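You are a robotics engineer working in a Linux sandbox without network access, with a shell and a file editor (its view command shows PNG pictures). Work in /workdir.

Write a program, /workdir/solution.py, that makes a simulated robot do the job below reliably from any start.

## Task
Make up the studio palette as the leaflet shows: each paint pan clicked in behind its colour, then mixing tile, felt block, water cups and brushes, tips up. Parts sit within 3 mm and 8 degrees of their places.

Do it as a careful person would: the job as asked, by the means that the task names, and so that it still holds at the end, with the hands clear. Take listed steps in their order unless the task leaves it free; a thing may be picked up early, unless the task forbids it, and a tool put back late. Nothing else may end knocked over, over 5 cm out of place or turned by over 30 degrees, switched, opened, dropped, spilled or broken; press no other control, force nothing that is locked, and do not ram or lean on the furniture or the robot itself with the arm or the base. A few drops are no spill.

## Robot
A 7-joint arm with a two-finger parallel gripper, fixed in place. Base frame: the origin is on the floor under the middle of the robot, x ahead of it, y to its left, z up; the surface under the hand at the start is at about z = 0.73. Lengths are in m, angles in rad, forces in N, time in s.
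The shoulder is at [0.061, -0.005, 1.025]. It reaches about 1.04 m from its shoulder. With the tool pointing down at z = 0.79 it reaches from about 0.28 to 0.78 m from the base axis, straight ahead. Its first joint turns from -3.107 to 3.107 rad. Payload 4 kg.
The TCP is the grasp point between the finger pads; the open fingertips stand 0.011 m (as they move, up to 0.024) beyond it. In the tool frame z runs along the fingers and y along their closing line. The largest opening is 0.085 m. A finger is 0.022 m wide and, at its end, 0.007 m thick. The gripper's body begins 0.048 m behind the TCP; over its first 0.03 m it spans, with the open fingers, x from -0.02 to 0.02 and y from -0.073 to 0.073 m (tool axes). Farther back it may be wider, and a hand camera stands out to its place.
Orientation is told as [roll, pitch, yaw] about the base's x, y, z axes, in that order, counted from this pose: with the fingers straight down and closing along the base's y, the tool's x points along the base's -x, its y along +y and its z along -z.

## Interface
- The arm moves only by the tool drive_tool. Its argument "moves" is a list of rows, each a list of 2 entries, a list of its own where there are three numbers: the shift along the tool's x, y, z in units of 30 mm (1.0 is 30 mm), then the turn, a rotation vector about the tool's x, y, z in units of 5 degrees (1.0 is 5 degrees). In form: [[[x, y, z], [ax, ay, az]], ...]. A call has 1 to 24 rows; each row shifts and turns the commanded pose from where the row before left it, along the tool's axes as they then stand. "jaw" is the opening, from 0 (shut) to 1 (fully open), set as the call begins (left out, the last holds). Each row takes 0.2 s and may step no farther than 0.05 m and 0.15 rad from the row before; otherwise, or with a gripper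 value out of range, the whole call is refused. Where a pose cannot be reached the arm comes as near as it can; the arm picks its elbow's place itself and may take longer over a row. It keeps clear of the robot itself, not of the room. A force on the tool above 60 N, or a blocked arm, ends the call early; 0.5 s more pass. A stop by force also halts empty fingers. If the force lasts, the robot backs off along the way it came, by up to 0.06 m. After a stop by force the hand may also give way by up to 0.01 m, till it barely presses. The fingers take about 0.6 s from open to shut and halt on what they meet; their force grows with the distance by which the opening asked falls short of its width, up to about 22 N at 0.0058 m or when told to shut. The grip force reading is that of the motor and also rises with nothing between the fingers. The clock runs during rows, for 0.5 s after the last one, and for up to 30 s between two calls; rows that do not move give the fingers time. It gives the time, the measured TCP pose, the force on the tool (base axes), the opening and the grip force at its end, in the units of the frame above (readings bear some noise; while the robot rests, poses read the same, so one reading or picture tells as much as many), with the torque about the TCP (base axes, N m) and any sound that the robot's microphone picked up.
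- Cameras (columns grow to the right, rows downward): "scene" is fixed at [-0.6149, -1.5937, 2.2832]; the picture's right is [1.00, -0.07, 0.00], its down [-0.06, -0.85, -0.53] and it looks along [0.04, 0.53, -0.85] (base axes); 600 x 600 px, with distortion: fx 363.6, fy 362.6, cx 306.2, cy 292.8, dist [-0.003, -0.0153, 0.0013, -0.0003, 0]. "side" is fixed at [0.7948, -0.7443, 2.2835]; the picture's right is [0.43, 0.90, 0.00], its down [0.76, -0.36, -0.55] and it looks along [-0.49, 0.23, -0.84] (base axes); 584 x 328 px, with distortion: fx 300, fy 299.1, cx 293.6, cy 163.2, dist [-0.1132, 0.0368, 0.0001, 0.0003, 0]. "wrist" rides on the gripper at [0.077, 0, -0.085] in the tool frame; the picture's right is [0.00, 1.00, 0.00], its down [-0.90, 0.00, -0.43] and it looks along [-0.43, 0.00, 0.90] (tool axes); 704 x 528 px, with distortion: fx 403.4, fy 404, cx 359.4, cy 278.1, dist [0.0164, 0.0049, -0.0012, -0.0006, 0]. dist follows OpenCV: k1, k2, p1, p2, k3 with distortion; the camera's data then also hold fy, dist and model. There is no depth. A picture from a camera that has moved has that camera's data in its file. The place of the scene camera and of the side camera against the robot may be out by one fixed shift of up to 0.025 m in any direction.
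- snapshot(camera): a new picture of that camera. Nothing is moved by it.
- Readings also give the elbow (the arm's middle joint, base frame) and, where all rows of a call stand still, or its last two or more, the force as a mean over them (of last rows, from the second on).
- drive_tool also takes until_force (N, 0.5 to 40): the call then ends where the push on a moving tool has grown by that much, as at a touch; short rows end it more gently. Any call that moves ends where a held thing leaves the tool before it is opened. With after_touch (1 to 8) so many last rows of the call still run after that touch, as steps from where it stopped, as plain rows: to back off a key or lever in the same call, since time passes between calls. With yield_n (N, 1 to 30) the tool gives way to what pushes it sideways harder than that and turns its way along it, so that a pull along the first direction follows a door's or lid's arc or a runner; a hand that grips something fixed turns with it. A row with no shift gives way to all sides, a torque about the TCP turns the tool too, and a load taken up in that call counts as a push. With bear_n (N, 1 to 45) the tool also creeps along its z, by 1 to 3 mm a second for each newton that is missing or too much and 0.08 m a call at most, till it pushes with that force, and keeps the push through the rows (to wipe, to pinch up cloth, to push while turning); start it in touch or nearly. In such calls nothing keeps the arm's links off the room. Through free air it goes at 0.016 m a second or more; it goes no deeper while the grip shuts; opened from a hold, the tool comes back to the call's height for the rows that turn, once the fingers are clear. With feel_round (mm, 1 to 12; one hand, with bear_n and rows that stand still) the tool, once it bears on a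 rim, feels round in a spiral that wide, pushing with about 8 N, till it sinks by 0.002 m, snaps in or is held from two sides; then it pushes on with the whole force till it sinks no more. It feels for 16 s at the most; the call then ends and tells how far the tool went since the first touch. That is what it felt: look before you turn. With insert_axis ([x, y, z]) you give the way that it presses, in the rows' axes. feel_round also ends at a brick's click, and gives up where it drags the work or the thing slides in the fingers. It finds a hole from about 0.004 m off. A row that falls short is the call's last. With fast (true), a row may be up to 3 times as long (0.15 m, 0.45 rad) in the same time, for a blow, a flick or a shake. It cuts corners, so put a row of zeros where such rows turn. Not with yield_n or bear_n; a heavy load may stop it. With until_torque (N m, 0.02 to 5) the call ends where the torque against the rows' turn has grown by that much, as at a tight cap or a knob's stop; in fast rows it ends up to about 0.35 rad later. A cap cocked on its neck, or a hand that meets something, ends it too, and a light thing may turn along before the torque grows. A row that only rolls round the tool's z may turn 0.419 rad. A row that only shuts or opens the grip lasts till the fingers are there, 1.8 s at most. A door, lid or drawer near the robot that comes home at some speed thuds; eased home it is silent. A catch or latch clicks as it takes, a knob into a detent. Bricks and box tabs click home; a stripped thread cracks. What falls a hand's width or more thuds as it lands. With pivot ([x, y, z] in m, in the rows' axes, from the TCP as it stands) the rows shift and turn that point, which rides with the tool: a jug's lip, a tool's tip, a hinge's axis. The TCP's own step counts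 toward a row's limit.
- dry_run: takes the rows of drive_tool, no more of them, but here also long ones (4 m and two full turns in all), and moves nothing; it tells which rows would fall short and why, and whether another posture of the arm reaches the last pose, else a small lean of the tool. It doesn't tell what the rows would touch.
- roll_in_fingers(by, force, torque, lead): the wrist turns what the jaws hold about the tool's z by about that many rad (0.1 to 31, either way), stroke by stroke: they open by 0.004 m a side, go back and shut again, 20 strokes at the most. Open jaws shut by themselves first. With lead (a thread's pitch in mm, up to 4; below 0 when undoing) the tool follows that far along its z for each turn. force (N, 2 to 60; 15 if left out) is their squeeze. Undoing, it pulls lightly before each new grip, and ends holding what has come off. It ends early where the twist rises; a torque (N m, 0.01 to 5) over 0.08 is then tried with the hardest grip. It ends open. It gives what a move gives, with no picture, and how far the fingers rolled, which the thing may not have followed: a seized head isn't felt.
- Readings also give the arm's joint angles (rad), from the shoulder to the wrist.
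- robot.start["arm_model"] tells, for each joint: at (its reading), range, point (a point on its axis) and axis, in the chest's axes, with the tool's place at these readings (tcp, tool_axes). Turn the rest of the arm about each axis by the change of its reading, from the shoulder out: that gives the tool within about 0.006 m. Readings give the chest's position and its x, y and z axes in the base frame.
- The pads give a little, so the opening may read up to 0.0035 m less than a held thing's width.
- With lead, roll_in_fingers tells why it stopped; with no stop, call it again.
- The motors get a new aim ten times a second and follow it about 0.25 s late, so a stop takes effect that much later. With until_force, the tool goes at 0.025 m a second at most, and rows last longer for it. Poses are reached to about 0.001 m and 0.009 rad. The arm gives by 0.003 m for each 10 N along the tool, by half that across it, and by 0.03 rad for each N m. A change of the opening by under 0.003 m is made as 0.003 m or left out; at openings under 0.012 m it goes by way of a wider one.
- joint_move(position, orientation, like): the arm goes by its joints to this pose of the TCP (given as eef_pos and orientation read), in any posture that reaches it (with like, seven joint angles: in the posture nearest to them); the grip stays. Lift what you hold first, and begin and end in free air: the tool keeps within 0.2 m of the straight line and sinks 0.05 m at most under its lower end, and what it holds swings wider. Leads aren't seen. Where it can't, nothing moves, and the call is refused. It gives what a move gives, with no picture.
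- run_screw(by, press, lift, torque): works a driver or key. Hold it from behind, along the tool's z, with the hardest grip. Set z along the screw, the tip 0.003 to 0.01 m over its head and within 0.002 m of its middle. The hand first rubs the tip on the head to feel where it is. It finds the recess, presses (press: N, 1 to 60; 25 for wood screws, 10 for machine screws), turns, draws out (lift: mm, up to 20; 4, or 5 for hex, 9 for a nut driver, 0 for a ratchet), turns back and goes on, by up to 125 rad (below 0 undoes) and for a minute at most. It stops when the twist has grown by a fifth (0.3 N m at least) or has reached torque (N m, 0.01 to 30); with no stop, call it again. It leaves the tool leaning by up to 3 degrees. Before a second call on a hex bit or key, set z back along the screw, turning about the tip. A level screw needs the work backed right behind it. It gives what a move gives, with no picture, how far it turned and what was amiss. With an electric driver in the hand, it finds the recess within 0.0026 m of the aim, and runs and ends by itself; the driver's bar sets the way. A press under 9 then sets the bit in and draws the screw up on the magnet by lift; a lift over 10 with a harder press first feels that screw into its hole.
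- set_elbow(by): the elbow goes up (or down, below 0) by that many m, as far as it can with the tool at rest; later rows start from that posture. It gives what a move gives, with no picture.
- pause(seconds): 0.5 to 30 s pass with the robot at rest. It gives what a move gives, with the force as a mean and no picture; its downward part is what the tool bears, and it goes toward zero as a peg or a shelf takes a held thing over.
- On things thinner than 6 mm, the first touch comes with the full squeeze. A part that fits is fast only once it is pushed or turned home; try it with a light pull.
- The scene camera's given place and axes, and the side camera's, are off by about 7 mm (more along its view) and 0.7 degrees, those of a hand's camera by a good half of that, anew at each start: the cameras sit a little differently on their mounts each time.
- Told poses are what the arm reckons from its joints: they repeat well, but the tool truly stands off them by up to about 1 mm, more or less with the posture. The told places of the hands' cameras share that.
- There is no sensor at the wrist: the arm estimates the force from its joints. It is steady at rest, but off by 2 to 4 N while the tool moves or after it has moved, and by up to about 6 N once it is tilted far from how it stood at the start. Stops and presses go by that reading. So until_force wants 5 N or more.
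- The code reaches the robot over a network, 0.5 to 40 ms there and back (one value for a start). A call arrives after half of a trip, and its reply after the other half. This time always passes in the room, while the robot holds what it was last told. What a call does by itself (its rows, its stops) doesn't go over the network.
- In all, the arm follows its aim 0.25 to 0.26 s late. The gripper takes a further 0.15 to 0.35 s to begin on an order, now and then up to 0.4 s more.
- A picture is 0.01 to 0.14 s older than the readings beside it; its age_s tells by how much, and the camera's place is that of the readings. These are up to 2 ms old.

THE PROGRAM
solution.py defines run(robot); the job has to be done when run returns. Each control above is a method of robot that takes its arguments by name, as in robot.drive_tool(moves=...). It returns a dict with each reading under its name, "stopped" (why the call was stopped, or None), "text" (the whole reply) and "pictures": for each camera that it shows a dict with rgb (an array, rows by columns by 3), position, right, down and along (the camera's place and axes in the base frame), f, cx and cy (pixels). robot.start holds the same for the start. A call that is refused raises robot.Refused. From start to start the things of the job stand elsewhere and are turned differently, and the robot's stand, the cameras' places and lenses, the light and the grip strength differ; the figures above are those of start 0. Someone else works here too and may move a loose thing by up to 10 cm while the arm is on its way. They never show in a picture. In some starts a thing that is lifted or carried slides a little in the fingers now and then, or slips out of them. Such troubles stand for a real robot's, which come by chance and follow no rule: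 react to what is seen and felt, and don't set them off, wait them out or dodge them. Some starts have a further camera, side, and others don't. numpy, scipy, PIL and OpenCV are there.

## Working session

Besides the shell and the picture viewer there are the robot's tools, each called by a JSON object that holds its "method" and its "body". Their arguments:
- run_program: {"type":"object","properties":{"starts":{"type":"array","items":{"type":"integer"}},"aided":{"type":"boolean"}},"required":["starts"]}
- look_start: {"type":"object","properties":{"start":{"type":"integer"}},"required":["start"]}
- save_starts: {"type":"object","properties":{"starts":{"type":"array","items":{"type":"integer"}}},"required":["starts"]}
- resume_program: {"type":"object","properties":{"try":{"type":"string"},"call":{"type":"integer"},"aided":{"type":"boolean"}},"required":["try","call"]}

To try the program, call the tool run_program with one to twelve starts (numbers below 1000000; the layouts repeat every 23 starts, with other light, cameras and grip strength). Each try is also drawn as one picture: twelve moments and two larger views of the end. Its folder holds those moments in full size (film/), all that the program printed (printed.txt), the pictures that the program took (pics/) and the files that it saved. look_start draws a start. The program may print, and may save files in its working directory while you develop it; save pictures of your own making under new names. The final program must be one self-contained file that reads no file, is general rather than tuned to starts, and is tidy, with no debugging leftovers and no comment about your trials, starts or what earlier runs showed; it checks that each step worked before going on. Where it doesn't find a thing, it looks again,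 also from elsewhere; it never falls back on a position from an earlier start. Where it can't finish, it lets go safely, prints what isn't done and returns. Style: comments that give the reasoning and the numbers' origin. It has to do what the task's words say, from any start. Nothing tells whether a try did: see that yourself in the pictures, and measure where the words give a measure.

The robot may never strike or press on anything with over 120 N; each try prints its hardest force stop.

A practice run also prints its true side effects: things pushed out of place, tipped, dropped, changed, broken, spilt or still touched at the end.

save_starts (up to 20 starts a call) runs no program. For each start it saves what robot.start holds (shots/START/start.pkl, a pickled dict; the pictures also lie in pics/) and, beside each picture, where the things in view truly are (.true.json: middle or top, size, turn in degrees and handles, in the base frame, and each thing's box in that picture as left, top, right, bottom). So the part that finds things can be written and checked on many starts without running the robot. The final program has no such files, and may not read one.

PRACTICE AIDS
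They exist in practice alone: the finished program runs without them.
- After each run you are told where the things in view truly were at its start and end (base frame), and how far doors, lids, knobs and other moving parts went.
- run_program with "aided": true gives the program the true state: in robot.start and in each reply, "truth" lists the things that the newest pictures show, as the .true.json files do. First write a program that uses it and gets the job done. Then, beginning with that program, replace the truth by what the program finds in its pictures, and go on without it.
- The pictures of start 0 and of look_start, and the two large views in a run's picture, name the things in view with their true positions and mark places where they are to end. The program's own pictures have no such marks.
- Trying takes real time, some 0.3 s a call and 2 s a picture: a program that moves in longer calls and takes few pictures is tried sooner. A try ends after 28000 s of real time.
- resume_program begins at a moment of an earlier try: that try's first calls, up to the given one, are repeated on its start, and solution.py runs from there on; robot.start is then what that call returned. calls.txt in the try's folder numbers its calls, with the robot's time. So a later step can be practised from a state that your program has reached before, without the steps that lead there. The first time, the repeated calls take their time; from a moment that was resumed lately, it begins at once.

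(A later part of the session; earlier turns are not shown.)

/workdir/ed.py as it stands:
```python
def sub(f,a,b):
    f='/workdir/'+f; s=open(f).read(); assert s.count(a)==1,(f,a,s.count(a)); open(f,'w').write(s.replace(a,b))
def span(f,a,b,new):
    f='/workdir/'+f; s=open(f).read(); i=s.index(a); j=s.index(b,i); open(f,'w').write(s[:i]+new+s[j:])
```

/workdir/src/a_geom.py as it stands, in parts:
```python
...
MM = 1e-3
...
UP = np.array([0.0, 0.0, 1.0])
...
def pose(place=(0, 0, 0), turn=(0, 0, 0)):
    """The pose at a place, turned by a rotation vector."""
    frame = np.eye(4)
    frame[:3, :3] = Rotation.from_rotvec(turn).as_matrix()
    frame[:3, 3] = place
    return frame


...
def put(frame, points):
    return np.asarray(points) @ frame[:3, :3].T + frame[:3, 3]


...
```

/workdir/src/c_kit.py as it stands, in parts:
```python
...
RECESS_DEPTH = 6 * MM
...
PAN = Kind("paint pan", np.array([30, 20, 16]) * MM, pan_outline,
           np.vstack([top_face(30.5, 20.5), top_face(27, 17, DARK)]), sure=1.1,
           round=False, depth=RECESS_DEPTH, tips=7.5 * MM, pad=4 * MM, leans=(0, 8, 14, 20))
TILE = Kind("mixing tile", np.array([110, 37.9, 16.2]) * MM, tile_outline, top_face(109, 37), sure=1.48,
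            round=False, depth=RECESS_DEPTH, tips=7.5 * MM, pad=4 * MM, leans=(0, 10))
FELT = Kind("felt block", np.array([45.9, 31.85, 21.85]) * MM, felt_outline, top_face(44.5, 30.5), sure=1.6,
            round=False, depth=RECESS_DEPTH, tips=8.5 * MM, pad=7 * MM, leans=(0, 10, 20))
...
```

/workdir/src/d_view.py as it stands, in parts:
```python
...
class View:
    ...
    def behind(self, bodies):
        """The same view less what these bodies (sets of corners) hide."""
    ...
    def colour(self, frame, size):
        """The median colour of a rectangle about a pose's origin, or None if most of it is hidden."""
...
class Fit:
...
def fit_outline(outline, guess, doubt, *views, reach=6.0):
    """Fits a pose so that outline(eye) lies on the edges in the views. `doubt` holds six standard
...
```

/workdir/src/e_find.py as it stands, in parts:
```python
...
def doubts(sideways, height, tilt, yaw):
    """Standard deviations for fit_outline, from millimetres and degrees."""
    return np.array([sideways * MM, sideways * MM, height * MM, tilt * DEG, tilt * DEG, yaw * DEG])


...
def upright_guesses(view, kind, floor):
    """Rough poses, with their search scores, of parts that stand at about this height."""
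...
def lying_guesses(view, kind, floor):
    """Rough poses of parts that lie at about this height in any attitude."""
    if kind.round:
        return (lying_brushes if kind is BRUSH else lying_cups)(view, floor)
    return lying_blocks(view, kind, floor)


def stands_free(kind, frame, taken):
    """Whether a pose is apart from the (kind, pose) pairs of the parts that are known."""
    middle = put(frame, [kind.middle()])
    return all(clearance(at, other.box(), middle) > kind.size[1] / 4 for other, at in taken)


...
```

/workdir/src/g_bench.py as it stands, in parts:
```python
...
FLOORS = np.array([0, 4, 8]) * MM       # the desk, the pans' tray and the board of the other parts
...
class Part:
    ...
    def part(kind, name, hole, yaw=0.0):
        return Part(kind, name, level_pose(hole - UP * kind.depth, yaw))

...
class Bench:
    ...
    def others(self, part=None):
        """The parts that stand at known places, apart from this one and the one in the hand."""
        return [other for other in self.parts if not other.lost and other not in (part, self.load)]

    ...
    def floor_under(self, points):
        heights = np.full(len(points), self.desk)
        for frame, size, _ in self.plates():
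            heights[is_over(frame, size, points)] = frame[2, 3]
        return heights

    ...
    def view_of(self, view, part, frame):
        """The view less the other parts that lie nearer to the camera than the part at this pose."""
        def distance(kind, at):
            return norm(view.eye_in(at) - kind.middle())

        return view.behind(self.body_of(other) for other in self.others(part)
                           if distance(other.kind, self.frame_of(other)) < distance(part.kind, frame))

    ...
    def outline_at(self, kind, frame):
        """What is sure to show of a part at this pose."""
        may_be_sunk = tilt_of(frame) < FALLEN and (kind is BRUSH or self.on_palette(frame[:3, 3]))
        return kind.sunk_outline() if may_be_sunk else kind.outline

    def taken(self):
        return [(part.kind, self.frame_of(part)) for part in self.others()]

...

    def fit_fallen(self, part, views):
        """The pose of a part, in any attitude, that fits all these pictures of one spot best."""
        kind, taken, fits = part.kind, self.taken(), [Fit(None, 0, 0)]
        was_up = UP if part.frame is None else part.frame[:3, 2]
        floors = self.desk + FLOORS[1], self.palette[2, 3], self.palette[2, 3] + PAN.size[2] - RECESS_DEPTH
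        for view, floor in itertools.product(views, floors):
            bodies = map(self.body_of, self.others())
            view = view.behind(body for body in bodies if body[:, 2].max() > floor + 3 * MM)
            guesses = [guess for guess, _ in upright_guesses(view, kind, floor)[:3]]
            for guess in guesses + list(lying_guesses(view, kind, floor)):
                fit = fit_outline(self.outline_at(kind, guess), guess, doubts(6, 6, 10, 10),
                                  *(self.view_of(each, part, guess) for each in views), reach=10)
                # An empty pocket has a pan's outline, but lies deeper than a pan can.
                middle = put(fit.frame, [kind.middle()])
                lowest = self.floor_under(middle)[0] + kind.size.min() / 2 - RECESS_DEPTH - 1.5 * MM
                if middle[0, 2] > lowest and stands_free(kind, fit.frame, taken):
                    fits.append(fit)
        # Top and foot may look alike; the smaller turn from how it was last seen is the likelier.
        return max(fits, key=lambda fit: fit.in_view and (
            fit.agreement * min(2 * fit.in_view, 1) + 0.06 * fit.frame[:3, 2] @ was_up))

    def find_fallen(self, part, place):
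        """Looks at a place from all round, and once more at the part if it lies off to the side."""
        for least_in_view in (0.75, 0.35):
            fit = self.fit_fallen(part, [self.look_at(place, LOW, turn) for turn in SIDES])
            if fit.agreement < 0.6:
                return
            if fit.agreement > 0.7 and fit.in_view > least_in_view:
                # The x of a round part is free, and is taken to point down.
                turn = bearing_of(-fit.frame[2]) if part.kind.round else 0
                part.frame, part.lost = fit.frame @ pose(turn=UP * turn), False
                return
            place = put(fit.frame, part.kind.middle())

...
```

View /workdir/v/cases.png

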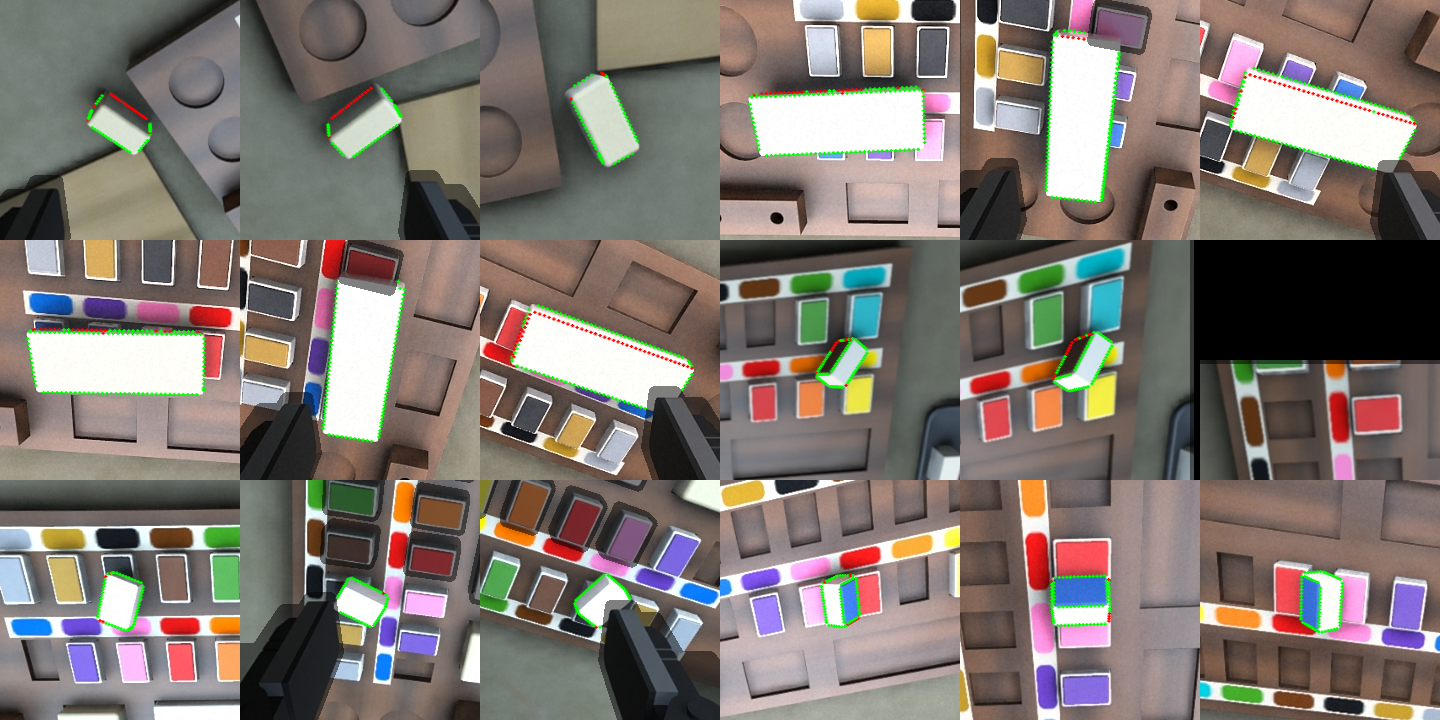

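```bash
cd /workdir && python - <<'E'
from ed import *
e,g='src/e_find.py','src/g_bench.py'
sub(e,'> kind.size[1] / 4 for','> kind.size.min() / 4 for')
span(g,'    def fit_fallen','    def find_fallen','''    def is_likely(self, kind, frame, views):
        """An empty pocket has a pan's outline but lies deeper than a pan can, and the brush holder
        has a block's but is not white."""
        middle = put(frame, [kind.middle()])
        lowest = self.floor_under(middle)[0] + kind.size.min() / 2 - RECESS_DEPTH - 1.5 * MM
        colours = [(view.colour(pose(middle[0]), (10 * MM, 10 * MM)), view.whiteness.max()) for view in views]
        white = any(colour is not None and colour.min() > 0.55 * most for colour, most in colours)
        return (middle[0, 2] > lowest and (white or kind not in (TILE, FELT))
                and stands_free(kind, frame, self.taken()))

    def fit_fallen(self, part, views):
        """The pose of a part, in any attitude, that fits all these pictures of one spot best."""
        kind, fits = part.kind, []
        floors = self.desk + FLOORS[1], self.palette[2, 3], self.palette[2, 3] + PAN.size[2] - RECESS_DEPTH
        for view, floor in itertools.product(views, floors):
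            bodies = map(self.body_of, self.others())
            view = view.behind(body for body in bodies if body[:, 2].max() > floor + 3 * MM)
            guesses = [guess for guess, _ in upright_guesses(view, kind, floor)[:3]]
            fits += [fit_outline(self.outline_at(kind, guess), guess, doubts(6, 6, 10, 10),
                                 *(self.view_of(each, part, guess) for each in views), reach=10)
                     for guess in guesses + list(lying_guesses(view, kind, floor))]
        # Top and foot may look alike; the smaller turn from how it was last seen is the likelier.
        was_up = UP if part.frame is None else part.frame[:3, 2]
        fits.sort(key=lambda fit: -fit.agreement * min(2 * fit.in_view, 1) - 0.06 * fit.frame[:3, 2] @ was_up)
        return next((fit for fit in fits if self.is_likely(kind, fit.frame, views)), Fit(None, 0, 0))

''')
E
(timeout 570 python t28.py 'felt|tile' 'cases/018_start[48]_*.pkl' v) & timeout 500 python t28.py brush 'cases/018_start[0-37]_*.pkl' > t28.out; wait; cat t28.out
for s in 0 2 4 8; do grep -E "^(set_out|TROUBLE|fallen|locate)|touch" runs/018_start$s/trace.txt | grep -B3 -A0 "brush . was not reached" | cut -c1-200 | head -12; done
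```

```text
018_start4_583 felt block ag 0.88 iv 0.57 err 130.4 tilt 90 -88 31s [0.485, -0.217, 0.746] [1, 1, 1]
018_start8_468 mixing tile ag 0.85 iv 0.65 err 1.9 tilt 0 +0 50s [0.543, 0.026, 0.768] [1, 1, 1]
018_start8_489 mixing tile ag 0.83 iv 0.83 err 1.5 tilt 0 +1 51s [0.569, 0.06, 0.768] [1, 1, 1]
018_start8_529 felt block ag 0.99 iv 1.00 err 1.1 tilt 31 +0 29s [0.48, -0.102, 0.75] [1, 1, 1]
018_start8_549 felt block ag 0.94 iv 1.00 err 0.8 tilt 0 +2 27s [0.377, -0.134, 0.757] [1, 1, 1]
4 of 5
25 of 25
set_out brush 2 ([663.1, -209.8, 745.7], -62.8, 91.1)
locate ([663.9, -211.4, 744.2], -62.7, 95.8) moved [1.5, -0.0, -1.8, -4.4, 82.3, 0.0] [0.96, 0.94, 0.97, 0.27, 0.27, 0.29, 0.3, 0.38, 0.24] TRUE mop brush [0.632, -0.15, 0.744] 27.0 90 [0.736, 0.752]
  #765 t1494.2 drive 11 {'until_force': 8} [634.3, -155.5, 762.8] [-0.1, 7.2, -62.8] F [0.1, -1.3, 3.3] w 23.4 0.1 j [-0.66, 1.11, 1.16, 2.03] stopped in row 11: touch
TROUBLE brush 2 was not reached: the fingers met something on their way down d=[0.7, 0.7, -1.0, 4.7, -10.7, 1.7] ag 0.24 iv 1.00 [0.2, 0.0, 0.58, 0.0, 0.0, 0.75, 0.53, 0.96, 0.94, 0.97, 0.27, 0.27, 0.
set_out brush 1 ([749.6, -214.2, 738.0], 87.4, 88.7)
locate ([749.9, -217.2, 734.5], -92.9, 92.5) moved [3.4, -0.4, -3.1, 5.3, 66.5, 0.0] [0.94, 0.94, 0.94, 0.22, 0.23, 0.25, 0.27, 0.28, 0.31] TRUE mop brush [0.753, -0.146, 0.736] -3.0 90 [0.728, 0.744]
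  #730 t1231.7 drive 11 {'until_force': 8} [754.1, -143.7, 756.4] [0.1, -15.9, -93.1] F [2.9, 1.6, 0.9] w 24.0 0.1 j [-0.94, 0.59, 1.46, 1.28] stopped in row 11: touch
TROUBLE brush 1 was not reached: the fingers met something on their way down d=[-0.7, 0.7, 2.7, -0.7, -45.2, 19.7] ag 0.31 iv 1.00 [0.35, 0.0, 0.0, 0.0, 0.0, 0.75, 0.2, 0.94, 0.94, 0.94, 0.22, 0.23, 0
--
set_out brush 2 ([749.2, -215.9, 738.0], 87.5, 89.1)
locate ([749.8, -217.3, 734.4], -92.8, 92.5) moved [3.6, -0.6, -1.4, 6.8, 60.3, -0.0] [0.96, 0.95, 0.96, 0.24, 0.24, 0.24, 0.3, 0.4, 0.32] TRUE mop brush [0.753, -0.146, 0.736] -3.0 90 [0.728, 0.744]
  #774 t1299.2 drive 10 {'until_force': 8} [753.9, -144.1, 756.1] [0.0, -15.1, -92.8] F [0.8, -0.5, 2.0] w 24.0 0.1 j [-0.74, 0.6, 1.4, 1.33] stopped in row 10: touch
TROUBLE brush 2 was not reached: the fingers met something on their way down d=[2.9, 0.1, -0.2, -0.9, 0.5, 10.2] ag 0.32 iv 1.00 [0.0, 0.54, 0.14, 0.0, 0.0, 0.0, 0.0, 0.96, 0.95, 0.96, 0.24, 0.24, 0.2
set_out brush 1 ([439.8, -166.6, 738.4], 160.2, 89.4)
locate ([440.6, -166.9, 737.2], 160.2, 88.3) moved [1.2, 0.0, -0.9, -4.0, -19.5, 0.0] [0.83, 0.83, 0.82, 0.4, 0.29, 0.37, 0.25, 0.26, 0.29] TRUE mop brush [0.375, -0.143, 0.736] -110.0 90 [0.728, 0.74
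  #1287 t2776.1 drive 9 {'until_force': 8} [377.7, -145.0, 770.0] [0.1, -1.0, 160.6] F [0.7, 1.9, 1.1] w 23.7 0.1 j [-0.59, 2.14, 0.54, -0.67] stopped in row 9: touch
TROUBLE brush 1 was not reached: the fingers met something on their way down d=[1.1, 1.0, -1.1, -7.7, -24.1, -3.6] ag 0.29 iv 1.00 [0.4, 0.8, 0.26, 0.8, 0.4, 0.8, 0.4, 0.83, 0.83, 0.82, 0.4, 0.29, 0.3
--
set_out brush 1 ([438.1, -166.7, 736.2], 160.0, 89.3)
locate ([438.5, -166.1, 734.2], 160.1, 88.1) moved [2.1, -0.7, -0.3, -7.3, -20.6, 0.0] [0.82, 0.85, 0.82, 0.26, 0.33, 0.27, 0.36, 0.5, 0.44] TRUE mop brush [0.375, -0.143, 0.736] -110.0 90 [0.728, 0.7
  #1313 t2809.5 drive 9 {'until_force': 8} [356.3, -136.4, 770.1] [0.1, -1.1, 160.5] F [-0.2, 2.0, 2.0] w 21.6 0.0 j [-0.61, 2.22, 0.51, -0.74] stopped in row 8: touch
TROUBLE brush 1 was not reached: the fingers met something on their way down d=[0.7, 0.4, 9.0, -24.7, 114.5, 4.1] ag 0.44 iv 1.00 [0.43, 0.77, 0.09, 0.77, 0.43, 0.77, 0.43, 0.82, 0.85, 0.82, 0.26, 0.3
--
set_out brush 1 ([439.7, -167.9, 734.6], 159.1, 86.8)
locate ([440.6, -166.7, 734.8], 159.0, 87.1) moved [-0.2, -1.4, -0.4, -24.4, 5.7, 0.0] [0.8, 0.8, 0.8, 0.39, 0.41, 0.38, 0.43, 0.44, 0.44] TRUE mop brush [0.375, -0.143, 0.736] -110.0 90 [0.728, 0.745
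```

```bash
cd /workdir && ls && wc -l src/* && cat build.py && cat tail_dev.py
```

```text
R.pkl
R18.pkl
build.py
cal0.py
cases
colours.pkl
cupF.pkl
dev.py
digest.py
e1.py
ed.py
exp_base.py
exp_brush.py
exp_drop.py
exp_finger.py
exp_rim.py
fit2.py
fitgeo.py
fitpan.py
geo.py
m0.npy
mont.py
old
part.sh
pics
runs
sf1.py
sf2.py
sf3.py
sf4.py
sf5.py
shapefit.py
shots
solution.py
src
start0
t1.py
t10.py
t11.py
t12.py
t13.py
t14.py
t15.py
t16.py
t17.py
t18.out
t18.py
t19.py
t2.py
t20.py
t21.py
t22.py
t23.py
t24.py
t25.py
t26.py
t27.py
t28.out
t28.py
t29.py
t3.py
t30.py
t31.py
t4.py
t5.py
t6.py
t7.py
t8.py
t9.py
tail_dev.py
tail_survey.py
v
  108 src/a_geom.py
  103 src/b_shapes.py
  289 src/c_kit.py
  188 src/d_view.py
  115 src/e_find.py
  116 src/f_arm.py
  423 src/g_bench.py
  361 src/h_job.py
 1703 total
import sys,glob
s=''.join(open(f).read() for f in sorted(glob.glob('/workdir/src/*.py')))
for t in sys.argv[1:]: s+='\n\n'+open(t).read()
open('/workdir/solution.py','w').write(s.rstrip()+'\n')
# ---- development hooks
import pickle, time, traceback
LOG=open('trace.txt','w'); VIEWS=[]; T0=time.time(); J={}
def tr(*a): print(*a,file=LOG,flush=True)
def r1(x,k=1e3,d=1): return np.round(np.asarray(x,float)*k,d).tolist()
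class Spy:
    def __init__(s,r): s._r=r; s.n=0; s.start=r.start; s.Refused=r.Refused; s.truth=r.start.get('truth'); s.t=0
    def __getattr__(s,name):
        f=getattr(s._r,name)
        def g(**kw):
            s.n+=1; r=f(**kw)
            if name=='snapshot': s.truth=r.get('truth'); return r
            if name=='dry_run':
                if 'short' in r['text']: tr(f'  #{s.n} dry',r['text'][:160].replace('\n',' '))
                return r
            s.t=r['time_s']; heard=[l for l in r['text'].split('\n') if 'heard' in l]
            tr(f"  #{s.n} t{r['time_s']} {name[:5]} {len(kw.get('moves',[]))}",{k:(round(v,2) if isinstance(v,float) else v) for k,v in kw.items() if k in('jaw','until_force','bear_n','feel_round')},r1(r['eef_pos']),r1(r['orientation'],1/DEG),'F',r['ft_force'],'w',r1(r['grip_width']),r['gripper_force'],'j',r1([r['joint angles'][i] for i in (2,3,5,6)],1,2),(r['stopped'] or '').replace('the force on the tool changed by as much as was asked','touch').split('; the commanded')[0][:120],*heard,*[l for l in r['text'].split('\n') if 'reach' in l])
            return r
        return g
def safe(f,*a,**k):
    try: f(*a,**k)
    except Exception: tr('HOOKFAIL',traceback.format_exc()[-300:])
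def hook(cls,name,before=None,after=None):
    f=getattr(cls,name)
    def g(self,*a,**k):
        if before: safe(before,self,*a,**k)
        r=f(self,*a,**k)
        if after: safe(after,self,r,*a,**k)
        return r
    setattr(cls,name,g)
def fr(F): return None if F is None else (r1(F[:3,3]),r1(yaw_of(F),1/DEG),r1(tilt_of(F),1/DEG))
_fit=fit_outline
LAST={'all':[]}
def fit_outline(outline,guess,doubt,*a,**k):
    f=_fit(outline,guess,doubt,*a,**k); LAST['f']=f; LAST['g']=guess; LAST['all'].append(round(float(f.agreement),2)); return f
def lastfit():
    if 'f' not in LAST: return ''
    f=LAST['f']; return f"d={r1(step_between(LAST['g'],f.frame))} ag {f.agreement:.2f} iv {f.in_view:.2f}"
def on_look(s,v):
    VIEWS.append(dict(n=s.robot.n,tool=v.tool,opening=s.arm.opening,mount=s.mount,palette=s.palette,desk=s.desk,board=s.board,load=s.load and s.load.name,held=s.held,grasp=s.grasp and (s.grasp.tips,s.grasp.width),truth=s.robot.truth,parts=[(p.frame,p.lost,p.placed,p.tone) for p in s.parts]))
    tr(f'  #{s.robot.n} PICTURE')
def near_truth(s,F):
    T=[t for t in (s.robot.truth or []) if 'palette' not in t['name'] and 'stand' not in t['name']]
    if not T or F is None: return ''
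    t=min(T,key=lambda t:norm(np.array(t['centre'][:2])-F[:2,3])); return f"TRUE {t['name']} {t['centre']} {t['yaw']} {t.get('tilt')} {t.get('foot_top_z')}"
def mark(s,*a,**k): J['n']=len(LAST['all']); J['held']=s.held
def since(): return LAST['all'][J['n']:]
hook(Bench,'look',after=on_look)
hook(Bench,'spot_palette',after=lambda s,f,v:tr('spot_palette',fr(f.frame),round(f.agreement,2),round(f.in_view,2)))
hook(Bench,'solve_mount',after=lambda s,r,S,top,d:tr('mount',r,r1(step_between(np.eye(4),s.mount)),'top',r1(top),fr(s.palette),[r1(step_between(s.palette,v.told@s.mount@inv(v.camera)@f.frame)) for v,f,_ in S if f.frame is not None]))
hook(Bench,'track_palette',before=mark,after=lambda s,r,v:tr('track',r is not None,since(),fr(r)))
def on_survey_b(s,*a): J['lost']=[p for p in s.parts if p.lost]; tr('survey for',len(J['lost']))
hook(Bench,'survey',before=on_survey_b,after=lambda s,r,*a:[tr('part',p.name,'LOST' if p.lost else 'ok',fr(p.frame),near_truth(s,p.frame)) for p in J['lost']])
hook(Bench,'find_fallen',before=mark,after=lambda s,r,p,v:tr('fallen',p.name,p.lost,fr(p.frame),sorted(since())[::-1][:6],near_truth(s,p.frame)))
hook(Job,'put_in',before=lambda s,p:tr('=====',p.name,f'real {time.time()-T0:.0f}s'))
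hook(Job,'inspect',before=lambda s:tr('===== inspect real'),after=lambda s,r:tr('doubtful',[p.name for p in s.parts if not p.placed]))
hook(Job,'set_out',before=lambda s,p:tr('set_out',p.name,fr(p.frame)))
hook(Job,'plan',after=lambda s,r,p,g:tr('plan',r and ('lean',r1(np.pi-tilt_of(r[0].tips),1/DEG),'w',r1(r[0].width),'turn',r1(yaw_of(r[1].turn),1/DEG),r1(r[1].opening),r1(r[1].cost,1))))
hook(Job,'locate',before=mark,after=lambda s,r,v,p,g:tr('locate',fr(r),'moved',r1(step_between(g,r)),since(),near_truth(s,r)))
hook(Job,'see_load',before=mark,after=lambda s,r,*a:tr('see_load',r1(step_between(J['held'],s.held)),since(),near_truth(s,s.frame_of(s.load))))
def on_seated(s,r,v,p,seat):
    f,h=r; off=put(f.frame,p.kind.middle())-put(seat,p.kind.middle())
    tr('seated',h,p.name,f'ag {f.agreement:.2f} iv {f.in_view:.2f} off',r1([norm(off[:2]),off[2]]),'turn',r1(norm(step_between(seat,f.frame)[3:]),1/DEG),near_truth(s,seat))
hook(Job,'fit_seated',after=on_seated)
def on_check(s):
    if s.load and s.palette is not None and s.on_palette(s.frame_of(s.load)[:3,3]) and s.arm.stopped:
        tr('contact foot rel seat',r1(put(inv(s.palette),s.frame_of(s.load)[:3,3])-s.load.seat[:3,3],1e3,2))
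hook(Bench,'check_load',before=on_check)
_ti=Trouble.__init__
def ti(s,m): _ti(s,m); tr('TROUBLE',m,lastfit(),LAST['all'][-16:])
Trouble.__init__=ti
_run=run
def run(robot):
    try: _run(Spy(robot))
    finally:
        pickle.dump(VIEWS,open('views.pkl','wb')); tr(f'end real {time.time()-T0:.0f}s'); LOG.close()
```

```bash
cd /workdir && cat src/a_geom* src/b_shapes* src/c_kit*
```

```text
import copy
import itertools
import re
from dataclasses import dataclass

import cv2
import numpy as np
from scipy.ndimage import gaussian_filter1d, maximum_filter
from scipy.optimize import least_squares, linear_sum_assignment
from scipy.spatial.transform import Rotation

MM = 1e-3
DEG = np.pi / 180
UP = np.array([0.0, 0.0, 1.0])
inv = np.linalg.inv
norm = np.linalg.norm


class Trouble(Exception):
    """A step did not work; the message says what was seen or felt."""


class Stuck(Trouble):
    """Trying again at once would not help."""


# ---------------------------------------------------------------------------
# Poses are 4 x 4 matrices.

def pose(place=(0, 0, 0), turn=(0, 0, 0)):
    """The pose at a place, turned by a rotation vector."""
    frame = np.eye(4)
    frame[:3, :3] = Rotation.from_rotvec(turn).as_matrix()
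    frame[:3, 3] = place
    return frame


def level_pose(place, yaw=0.0):
    return pose(place, UP * yaw)


def shifted(frame, shift):
    """The pose shifted along the base's axes."""
    return pose(shift) @ frame


def turned_about(frame, point, turn):
    """The pose turned about a point by a rotation vector in the base's axes."""
    return pose(point, turn) @ pose(-point) @ frame


def at_height(frame, z):
    return shifted(frame, UP * (z - frame[2, 3]))


def nudged(frame, step):
    """The pose after a shift and a turn along its own axes (six numbers)."""
    return frame @ pose(step[:3], step[3:])


def step_between(a, b):
    """The six numbers that nudge pose a into pose b."""
    change = inv(a) @ b
    return np.r_[change[:3, 3], Rotation.from_matrix(change[:3, :3]).as_rotvec()]


def between(a, b, share):
    """A pose on the straight way from a to b."""
    return nudged(a, share * step_between(a, b))


def put(frame, points):
    return np.asarray(points) @ frame[:3, :3].T + frame[:3, 3]


def yaw_of(frame):
    return np.arctan2(frame[1, 0], frame[0, 0])


def bearing_of(place):
    return float(np.arctan2(place[1], place[0]))


def toward(bearing):
    return np.array([np.cos(bearing), np.sin(bearing), 0.0])


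def tilt_of(frame):
    return np.arccos(np.clip(frame[2, 2], -1, 1))


def wrap(angle, period=2 * np.pi):
    return (angle + period / 2) % period - period / 2


def unit(vectors):
    return vectors / np.maximum(norm(vectors, axis=-1, keepdims=True), 1e-12)


def is_over(frame, size, points):
    """Which points lie over a rectangle about a pose's origin."""
    return np.all(np.abs(put(inv(frame), points)[..., :2]) < size[:2] / 2, axis=-1)


def box_corners(low, high):
    return np.array(list(itertools.product(*zip(low, high))))


# ---------------------------------------------------------------------------
# Outlines. A shape, as the camera sees it, is a table with one row for each sample of an edge:
# its place, its direction, the way to the inside, and how the inside differs from the outside.

BRIGHT, DARK, RED, ANY = range(4)
PLACE, ALONG, INWARD, CONTRAST = slice(0, 3), slice(3, 6), slice(6, 9), 9


def edge_rows(places, along, inward, contrast):
    rows = np.zeros((len(places), 10))
    rows[:, PLACE], rows[:, ALONG], rows[:, INWARD] = places, along, inward
    rows[:, CONTRAST] = contrast
    return rows


def rectangle(middle, size, contrast, pitch, corner):
    """The four sides of a level rectangle, sampled every `pitch` and `corner` short of the ends."""
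    sides = []
    for along, across in ((0, 1), (1, 0)):
        half = size[along] / 2 - corner
        steps = np.linspace(-half, half, max(2, round(2 * half / pitch) + 1))
        for side in (-1, 1):
            outward = side * np.eye(3)[across]
            places = middle + np.outer(steps, np.eye(3)[along]) + outward * size[across] / 2
            sides.append(edge_rows(places, np.eye(3)[along], -outward, contrast))
    return np.vstack(sides)


def circle(middle, radius, contrast, count):
    angles = np.arange(count) * 2 * np.pi / count
    outward = np.c_[np.cos(angles), np.sin(angles), np.zeros(count)]
    return edge_rows(middle + radius * outward, np.cross(UP, outward), -outward, contrast)


def facing(rows, eye):
    """The samples whose outer side is turned to the eye."""
    return rows[np.sum((eye - rows[:, PLACE]) * rows[:, INWARD], axis=1) < 0]


def above(outline, height):
    """The outline of a part that stands this deep in a hole."""
    def rest(eye):
        rows = outline(eye)
        return rows[rows[:, 2] > height]
    return rest


def riding(outline, frame):
    """The outline of a part that has this pose, told in the frame that the pose refers to."""
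    def moved(eye):
        rows = outline(put(inv(frame), eye))
        turned = [rows[:, columns] @ frame[:3, :3].T for columns in (ALONG, INWARD)]
        return edge_rows(put(frame, rows[:, PLACE]), *turned, rows[:, CONTRAST])
    return moved


def box_silhouette(size, radius, eye, contrast, pitch):
    """The outline of a box with rounded edges that stands on the origin. It is the outline of the
    box's sharp core, pushed out by the radius at right angles to the line of sight."""
    core = np.array(size) / 2 - radius
    middle = UP * size[2] / 2
    edges = []
    for axis, signs in itertools.product(range(3), itertools.product((-1, 1), repeat=2)):
        along = np.eye(3)[axis]
        quadrant = np.insert(np.array(signs, float), axis, 0)
        half = core[axis] - radius
        steps = np.linspace(-half, half, max(2, round(2 * half / pitch) + 1))
        places = middle + quadrant * core + np.outer(steps, along)
        outward = unit(np.cross(along, places[0] - eye))
        outward *= np.sign(outward @ quadrant)
        if np.all(outward * quadrant >= 0):
            edges.append(edge_rows(places + radius * outward, along, -outward, contrast))
    return np.vstack(edges)


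def box_creases(size, radius, eye, pitch):
    """Where a white box's top meets the sides that the eye sees, which lie in shade. The light
    falls off about 60 degrees down the rounded edge."""
    inset, drop = radius * (1 - np.sin(60 * DEG)), radius * (1 - np.cos(60 * DEG))
    return facing(rectangle(UP * (size[2] - drop), size[:2] - 2 * inset, BRIGHT, pitch, radius), eye)


def ring_silhouette(height, radius, rounding, eye):
    """The outline of a cylinder's rounded upper edge or, at the height 0, of its lower one."""
    end = 1 if height else -1
    core = circle(UP * (height - end * rounding), radius - rounding, ANY, 48)
    outward = unit(np.cross(core[:, ALONG], core[:, PLACE] - eye))
    outward *= np.sign(end * outward[:, 2:])
    rows = edge_rows(core[:, PLACE] + rounding * outward, core[:, ALONG], -outward, ANY)
    return rows[np.sum(outward * core[:, INWARD], axis=1) < 0]


def lathe_silhouette(profile, eye, contrast, pitch):
    """The two sides of a thing turned about z, from its profile of (height, radius) pairs."""
    heights = np.arange(profile[0, 0], profile[-1, 0], pitch)
    radii = np.interp(heights, *profile.T)
    flare = np.gradient(radii, heights)
    sideways = unit(np.cross(UP, eye))
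    return np.vstack([edge_rows(np.outer(heights, UP) + np.outer(radii, outward),
                                UP + np.outer(flare, outward), -outward, contrast)
                      for outward in (sideways, -sideways)])


# ---------------------------------------------------------------------------
# The kit. All sizes were measured on the kit itself, from several sides with the wrist camera.
# The palette's frame lies in the middle of its top face, with x to the user's right and y away
# from the user. A part's frame lies in the middle of its foot, with x along its length.

PALETTE_SIZE = np.array([310, 176, 20]) * MM
RECESS_DEPTH = 6 * MM
POCKET_PITCH = np.array([35, 0, 0]) * MM
# Right to left, toward the pans' tray, so that no pan is carried over those that are in.
POCKETS = [np.array([x, y, 0]) * MM for x in range(50, -126, -35) for y in (8.1, -47.9)]
SWATCHES = [pocket + np.array([0, -24.1, 0.3]) * MM for pocket in POCKETS]
STRIPS = [np.mean(SWATCHES[row::2], axis=0) for row in (0, 1)]
TILE_RECESS = np.array([-85, 60, 0]) * MM
FELT_RECESS = np.array([18, 60, 0]) * MM
CUP_RECESSES = [np.array([115, y, 0]) * MM for y in (6, -52)]
HOLDER_TOP, HOLDER_SIZE = np.array([112.5, 63, 22]) * MM, np.array([76, 28, 22]) * MM
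BRUSH_HOLES = [np.array([x, 63, 22]) * MM for x in (135, 90)]

STRIP_EDGES = np.vstack([rectangle(middle, (210 * MM, 14 * MM), BRIGHT, 5 * MM, 2 * MM)
                         for middle in STRIPS])
SWATCH_EDGES = np.vstack([rectangle(middle, (28 * MM, 11.8 * MM), DARK, 6 * MM, 4.5 * MM)
                          for middle in SWATCHES])
HOLE_EDGES = np.vstack([circle(middle, 4.7 * MM, DARK, 16) for middle in BRUSH_HOLES])
BORDER_EDGES = np.vstack([
    rectangle(np.zeros(3), PALETTE_SIZE, ANY, 8 * MM, 4 * MM),
    rectangle(HOLDER_TOP, HOLDER_SIZE, ANY, 4 * MM, 3 * MM)])
RECESS_EDGES = np.vstack(
    [rectangle(middle, (20.9 * MM, 30.9 * MM), DARK, 6 * MM, 4 * MM) for middle in POCKETS]
    + [rectangle(TILE_RECESS, (112 * MM, 40 * MM), DARK, 6 * MM, 4 * MM),
       rectangle(FELT_RECESS, (47.9 * MM, 33.9 * MM), DARK, 6 * MM, 4 * MM)]
    + [circle(middle, 20.75 * MM, DARK, 32) for middle in CUP_RECESSES])

# Tile, felt and cups wait on a board, at whose far end the brushes stand in a rack.
BOARD_SIZE = np.array([170, 238, 8]) * MM
RACK_TOP, RACK_SIZE, RACK_PITCH = np.array([0, 87, 26]) * MM, np.array([120, 30, 26]) * MM, 70 * MM

# Top edges for keeping the hand clear, each pair in the frame of its lower piece.
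PALETTE_POINTS, BOARD_POINTS = (
    np.vstack([rectangle(top, size, ANY, 8 * MM, 0)[:, PLACE] for top, size in pieces])
    for pieces in (((np.zeros(3), PALETTE_SIZE), (HOLDER_TOP, HOLDER_SIZE)),
                   ((np.zeros(3), BOARD_SIZE), (RACK_TOP, RACK_SIZE))))


def palette_outline(eye):
    """A recess's rim shows only where the dark wall under it is seen at least 3 pixels wide, and
    the brush holder hides what lies behind it."""
    sight = eye - RECESS_EDGES[:, PLACE]
    wall_angle = RECESS_DEPTH * np.sum(sight * RECESS_EDGES[:, INWARD], axis=1) / np.sum(sight ** 2, axis=1)
    rows = np.vstack([STRIP_EDGES, SWATCH_EDGES, HOLE_EDGES, BORDER_EDGES, RECESS_EDGES[wall_angle > 3 / 400]])
    hidden = np.zeros(len(rows), bool)
    for height in np.linspace(0, HOLDER_TOP[2], 4):
        crossing = rows[:, :2] + (eye[:2] - rows[:, :2]) * height / eye[2]
        hidden |= np.all(np.abs(crossing - HOLDER_TOP[:2]) < HOLDER_SIZE[:2] / 2 + MM, axis=1)
    return rows[~hidden | (rows[:, 2] > MM)]


PAN_SHELL = np.array([29.85, 19.9, 14.6]) * MM
PAN_PAINT = np.array([27.45, 17.5, 15.7]) * MM
BRUSH_PROFILE = np.array([(2.5, 3.85), (27, 3.85), (50.3, 5.9), (77.8, 5.9), (95, 4.1),
                          (113, 3.3), (120, 4), (135, 0.3)]) * MM
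FERRULE = 95 * MM


def pan_outline(eye):
    """A white shell, and the paint that stands a little proud of it and hides its far rim."""
    shell = box_silhouette(PAN_SHELL, 1 * MM, eye, ANY, 2 * MM)
    paint = rectangle(UP * PAN_SHELL[2], PAN_PAINT, DARK, 2 * MM, 2.5 * MM)
    slant = np.sum(unit(paint[:, PLACE] - eye) * -paint[:, INWARD], axis=1)
    return np.vstack([shell, paint[(slant < 0.35) & (eye[2] > PAN_SHELL[2])]])


def tile_outline(eye):
    return np.vstack([box_silhouette(TILE.size, 2.2 * MM, eye, ANY, 3 * MM),
                      box_creases(TILE.size, 2.2 * MM, eye, 3 * MM)])


def felt_outline(eye):
    return box_silhouette(FELT.size, 2.7 * MM, eye, ANY, 2.5 * MM)


CUP_MOUTH = circle(UP * 38 * MM, 16.8 * MM, DARK, 40)
CUP_RIM = np.vstack([CUP_MOUTH, circle(UP * 38 * MM, 20.1 * MM, BRIGHT, 40)])


def cup_outline(eye):
    """Its silhouette, and its mouth if the eye looks into it by 17 degrees or more."""
    radius, height = 20.2 * MM, 38.1 * MM
    return np.vstack([ring_silhouette(0, radius, 3.3 * MM, eye), ring_silhouette(height, radius, 0.4 * MM, eye),
                      lathe_silhouette(np.array([(4 * MM, radius), (36 * MM, radius)]), eye, ANY, 3 * MM),
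                      CUP_MOUTH[:None if eye[2] - height > 0.3 * norm(eye[:2]) else 0]])


def brush_outline(eye):
    """The red handle with both its ends, and the bristles; the ferrule only mirrors the room."""
    near_side = unit(eye * [1, 1, 0])
    sides = lathe_silhouette(BRUSH_PROFILE, eye, RED, 2.5 * MM)
    bristles = sides[sides[:, 2] > 115 * MM]
    bristles[:, CONTRAST] = ANY
    ends = []
    for height, radius, inward in ((1.9 * MM, 3.85 * MM, UP), (FERRULE, 4.1 * MM, -UP)):
        ring = circle(UP * height, radius, RED, 36)
        ring = ring[ring[:, INWARD] @ near_side < -0.7]
        ring[:, INWARD] = inward
        ends.append(ring)
    return np.vstack([sides[sides[:, 2] < FERRULE - MM], bristles, *ends])


@dataclass(eq=False)
class Kind:
    name: str
    size: np.ndarray        # length, width, height
    outline: callable
    face: np.ndarray        # the flat pattern on its top by which it is searched for
    sure: float             # search score plus agreement that no look-alike on the desk reaches
    round: bool
    depth: float            # how deep it goes into the palette
    tips: float             # how high above its foot the fingers end
    pad: float              # how far up the pads its axis crosses their middle
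    leans: tuple            # the hand's leans to choose from, in degrees

    def corners(self):
        return box_corners(self.size * [-0.5, -0.5, 0], self.size * [0.5, 0.5, 1])

    def box(self):
        return self.corners()[None, [0, -1]]

    def middle(self):
        return UP * self.size[2] / 2

    def turns(self):
        """The turns about z that leave it looking the same."""
        return [pose(turn=UP * angle * DEG) for angle in range(0, 360, 10 if self.round else 180)]

    def points(self):
        """Points all round its sides, for keeping the hand off it."""
        ring = (circle(np.zeros(3), self.size[0] / 2, ANY, 12) if self.round
                else rectangle(np.zeros(3), self.size, ANY, 8 * MM, 0))[:, PLACE]
        heights = np.linspace(0, self.size[2], 2 + int(self.size[2] / (12 * MM)))
        return np.vstack([ring + UP * height for height in heights])

    def sunk_outline(self):
        """What shows of it in a recess, in the holder or in the rack."""
        return above(self.outline, RACK_TOP[2] + 2 * MM if self is BRUSH else self.depth + MM)


def top_face(length, width, contrast=BRIGHT):
    return rectangle(np.zeros(3), (length * MM, width * MM), contrast, 2 * MM, 2.5 * MM)


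# The fingers end 1.5 mm above the palette when a flat part is home. The brush is taken by the
# thick of its handle with a leaning hand, which lets its bristles pass in front of the palm.
PAN = Kind("paint pan", np.array([30, 20, 16]) * MM, pan_outline,
           np.vstack([top_face(30.5, 20.5), top_face(27, 17, DARK)]), sure=1.1,
           round=False, depth=RECESS_DEPTH, tips=7.5 * MM, pad=4 * MM, leans=(0, 8, 14, 20))
TILE = Kind("mixing tile", np.array([110, 37.9, 16.2]) * MM, tile_outline, top_face(109, 37), sure=1.48,
            round=False, depth=RECESS_DEPTH, tips=7.5 * MM, pad=4 * MM, leans=(0, 10))
FELT = Kind("felt block", np.array([45.9, 31.85, 21.85]) * MM, felt_outline, top_face(44.5, 30.5), sure=1.6,
            round=False, depth=RECESS_DEPTH, tips=8.5 * MM, pad=7 * MM, leans=(0, 10, 20))
CUP = Kind("water cup", np.array([40, 40, 38]) * MM, cup_outline, CUP_RIM, sure=1.1,
           round=True, depth=RECESS_DEPTH, tips=17 * MM, pad=10 * MM, leans=(0, 10, 20))
BRUSH = Kind("brush", np.array([12, 12, 135]) * MM, brush_outline, None, sure=0.75,
             round=True, depth=22 * MM, tips=59 * MM, pad=24 * MM, leans=(32, 38))


# ---------------------------------------------------------------------------
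# The hand

FINGER_WIDTH = 22 * MM
MOST_ROLL = np.sin(35 * DEG)    # of the closing line from level


def hand_pose(place, yaw=0.0, lean=0.0):
    """Fingers down and closing across the heading `yaw`; a lean swings them toward that heading."""
    return level_pose(place, yaw) @ pose(turn=(0, np.pi - lean, 0))


def heading_of(tool):
    """The hand's yaw, counted so that it stays clear of the last joint's end (a little above 0)."""
    return wrap(np.arctan2(-tool[0, 1], tool[1, 1]) + 90 * DEG) - 90 * DEG


def halfway_between(start, goal):
    """The tool's pose halfway, turning the way round that the last joint allows."""
    half_turn = level_pose((0, 0, 0), (heading_of(goal) - heading_of(start)) / 2)
    halfway = between(half_turn @ start, inv(half_turn) @ goal, 0.5)
    halfway[:3, 3] = (start[:3, 3] + goal[:3, 3]) / 2
    return halfway


def finger_reach(opening):
    """How far the fingertips stand beyond the TCP; they swing back as they open (found by touch)."""
    return np.interp(opening, np.array([0, 20, 40, 60, 85]) * MM, np.array([24, 24.2, 22.5, 19, 11]) * MM)


def finger_boxes(opening):
    """Both fingers as boxes in the tool frame: the pad, its carrier, and the links above. Their
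    steps were found by lowering a finger past an edge."""
    tip, inner = finger_reach(opening), opening / 2
    right = [((-11, 0, -38), (11, 7, 0)), ((-11, 0, -38), (11, 12.5, -6.5)),
             ((-14, 0, -55), (14, 18, -28)), ((-20, 0, -75), (20, 38, -45))]
    right = np.array(right) * MM + [0, inner, tip]
    left = np.sort(right * [1, -1, 1], axis=1)
    return np.vstack([right, left])


def hand_boxes(opening):
    """The fingers, the palm as told, and a generous allowance for the wrist and the camera."""
    span = opening / 2 / MM + 38
    body = [((-20, -span, -78), (20, span, -48)), ((-42, -42, -300), (42, 42, -78)),
            ((20, -45, -125), (100, 45, -75))]
    return np.vstack([finger_boxes(opening), np.array(body) * MM])


def corners_of(boxes):
    return np.vstack([box_corners(*box) for box in boxes])


def clearance(frame, boxes, points):
    """The least distance from the points to boxes that ride on a pose."""
    local = put(inv(frame), points)[:, None]
    return norm(np.maximum(np.maximum(boxes[:, 0] - local, local - boxes[:, 1]), 0), axis=2).min(initial=1)


def raised(tool, rise):
    """The tool drawn up from a grasp at right angles to its closing line, past the part's sides."""
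    way = UP - tool[2, 1] * tool[:3, 1]
    return shifted(tool, way * rise / way[2])


def hover_pose(tool, kind, frame, gap=28 * MM):
    """The tool raised from a grasp until its fingers are this far over the part."""
    fingers = put(tool, corners_of(finger_boxes(kind.size[1])))
    return raised(tool, put(frame, kind.corners())[:, 2].max() + gap - fingers[:, 2].min())


@dataclass(eq=False)
class Grasp:
    tips: np.ndarray    # the pose of the spot between the fingertips, in the part's frame
    width: float        # of the part between the fingers
    cost: float = 0.0
    turns: bool = True  # whether it serves for all of the part's like-looking turns

    @property
    def tool(self):
        return self.tips @ pose((0, 0, -finger_reach(self.width)))


def finger_dip(lean):
    """How far the corner of a leaning finger lies under the middle of its tip."""
    return FINGER_WIDTH / 2 * abs(np.sin(lean))


def upright_grasps(kind):
    """Across the part's width or, as a second choice, across its length if the hand spans that."""
    ways = [(0.0, kind.size[1], 0)]
    if kind.size[1] < kind.size[0] < 50 * MM:
        ways.append((np.pi / 2, kind.size[0], 9))
    for (yaw, width, cost), lean in itertools.product(ways, np.radians(kind.leans)):
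        tips = toward(yaw) * kind.pad * np.sin(lean) + UP * (kind.tips + finger_dip(lean))
        yield Grasp(hand_pose(tips, yaw, lean), width, cost + lean / (25 * DEG))


def loose_grasps(kind, frame):
    """Grasps from above for a part in any attitude, across each of its axes that lies nearly level.
    The best is round its middle; where that is hemmed in, nearer to an end or to its top will do."""
    up = frame[2, :3]
    for axis, side in itertools.product(range(3), (1, -1)):
        across = side * np.eye(3)[axis]
        if abs(up[axis]) > MOST_ROLL or kind.size[axis] > 50 * MM:
            continue
        down = unit(across * (up @ across) - up)
        ahead = np.cross(across, down)
        turn = Rotation.from_matrix(np.c_[ahead, across, down]).as_rotvec()
        length = np.diag(kind.size)[np.abs(ahead).argmax()]
        # The fingertips end 4 mm past the middle; on flat sides, 5 mm under the top are enough.
        least = 2 * MM if kind.round else 5 * MM - np.abs(down) @ kind.size / 2
        for share, depth, lean in itertools.product((0, -0.15, 0.15, -0.3, 0.3), np.linspace(4 * MM, least, 4),
                                                    np.radians((0, -12, 12, -24, 24))):
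            spot = kind.middle() + share * length
            width = 2 * np.interp(spot[2], *BRUSH_PROFILE.T) if kind is BRUSH else kind.size[axis]
            yield Grasp(pose(spot + depth * down, turn) @ pose(turn=(0, lean, 0)), width,
                        6 * abs(share) + (4 * MM - depth) / (3 * MM) + abs(lean) / (25 * DEG), turns=False)


# A brush that lies with its x down is taken with the lean by which it can be stood up again. The
# corners of the fingers then end 1.5 mm over the floor.
ASLANT = Grasp(hand_pose((4.5 * MM - finger_dip(52 * DEG), 0, 64 * MM), 0, 38 * DEG), BRUSH.size[1])
```

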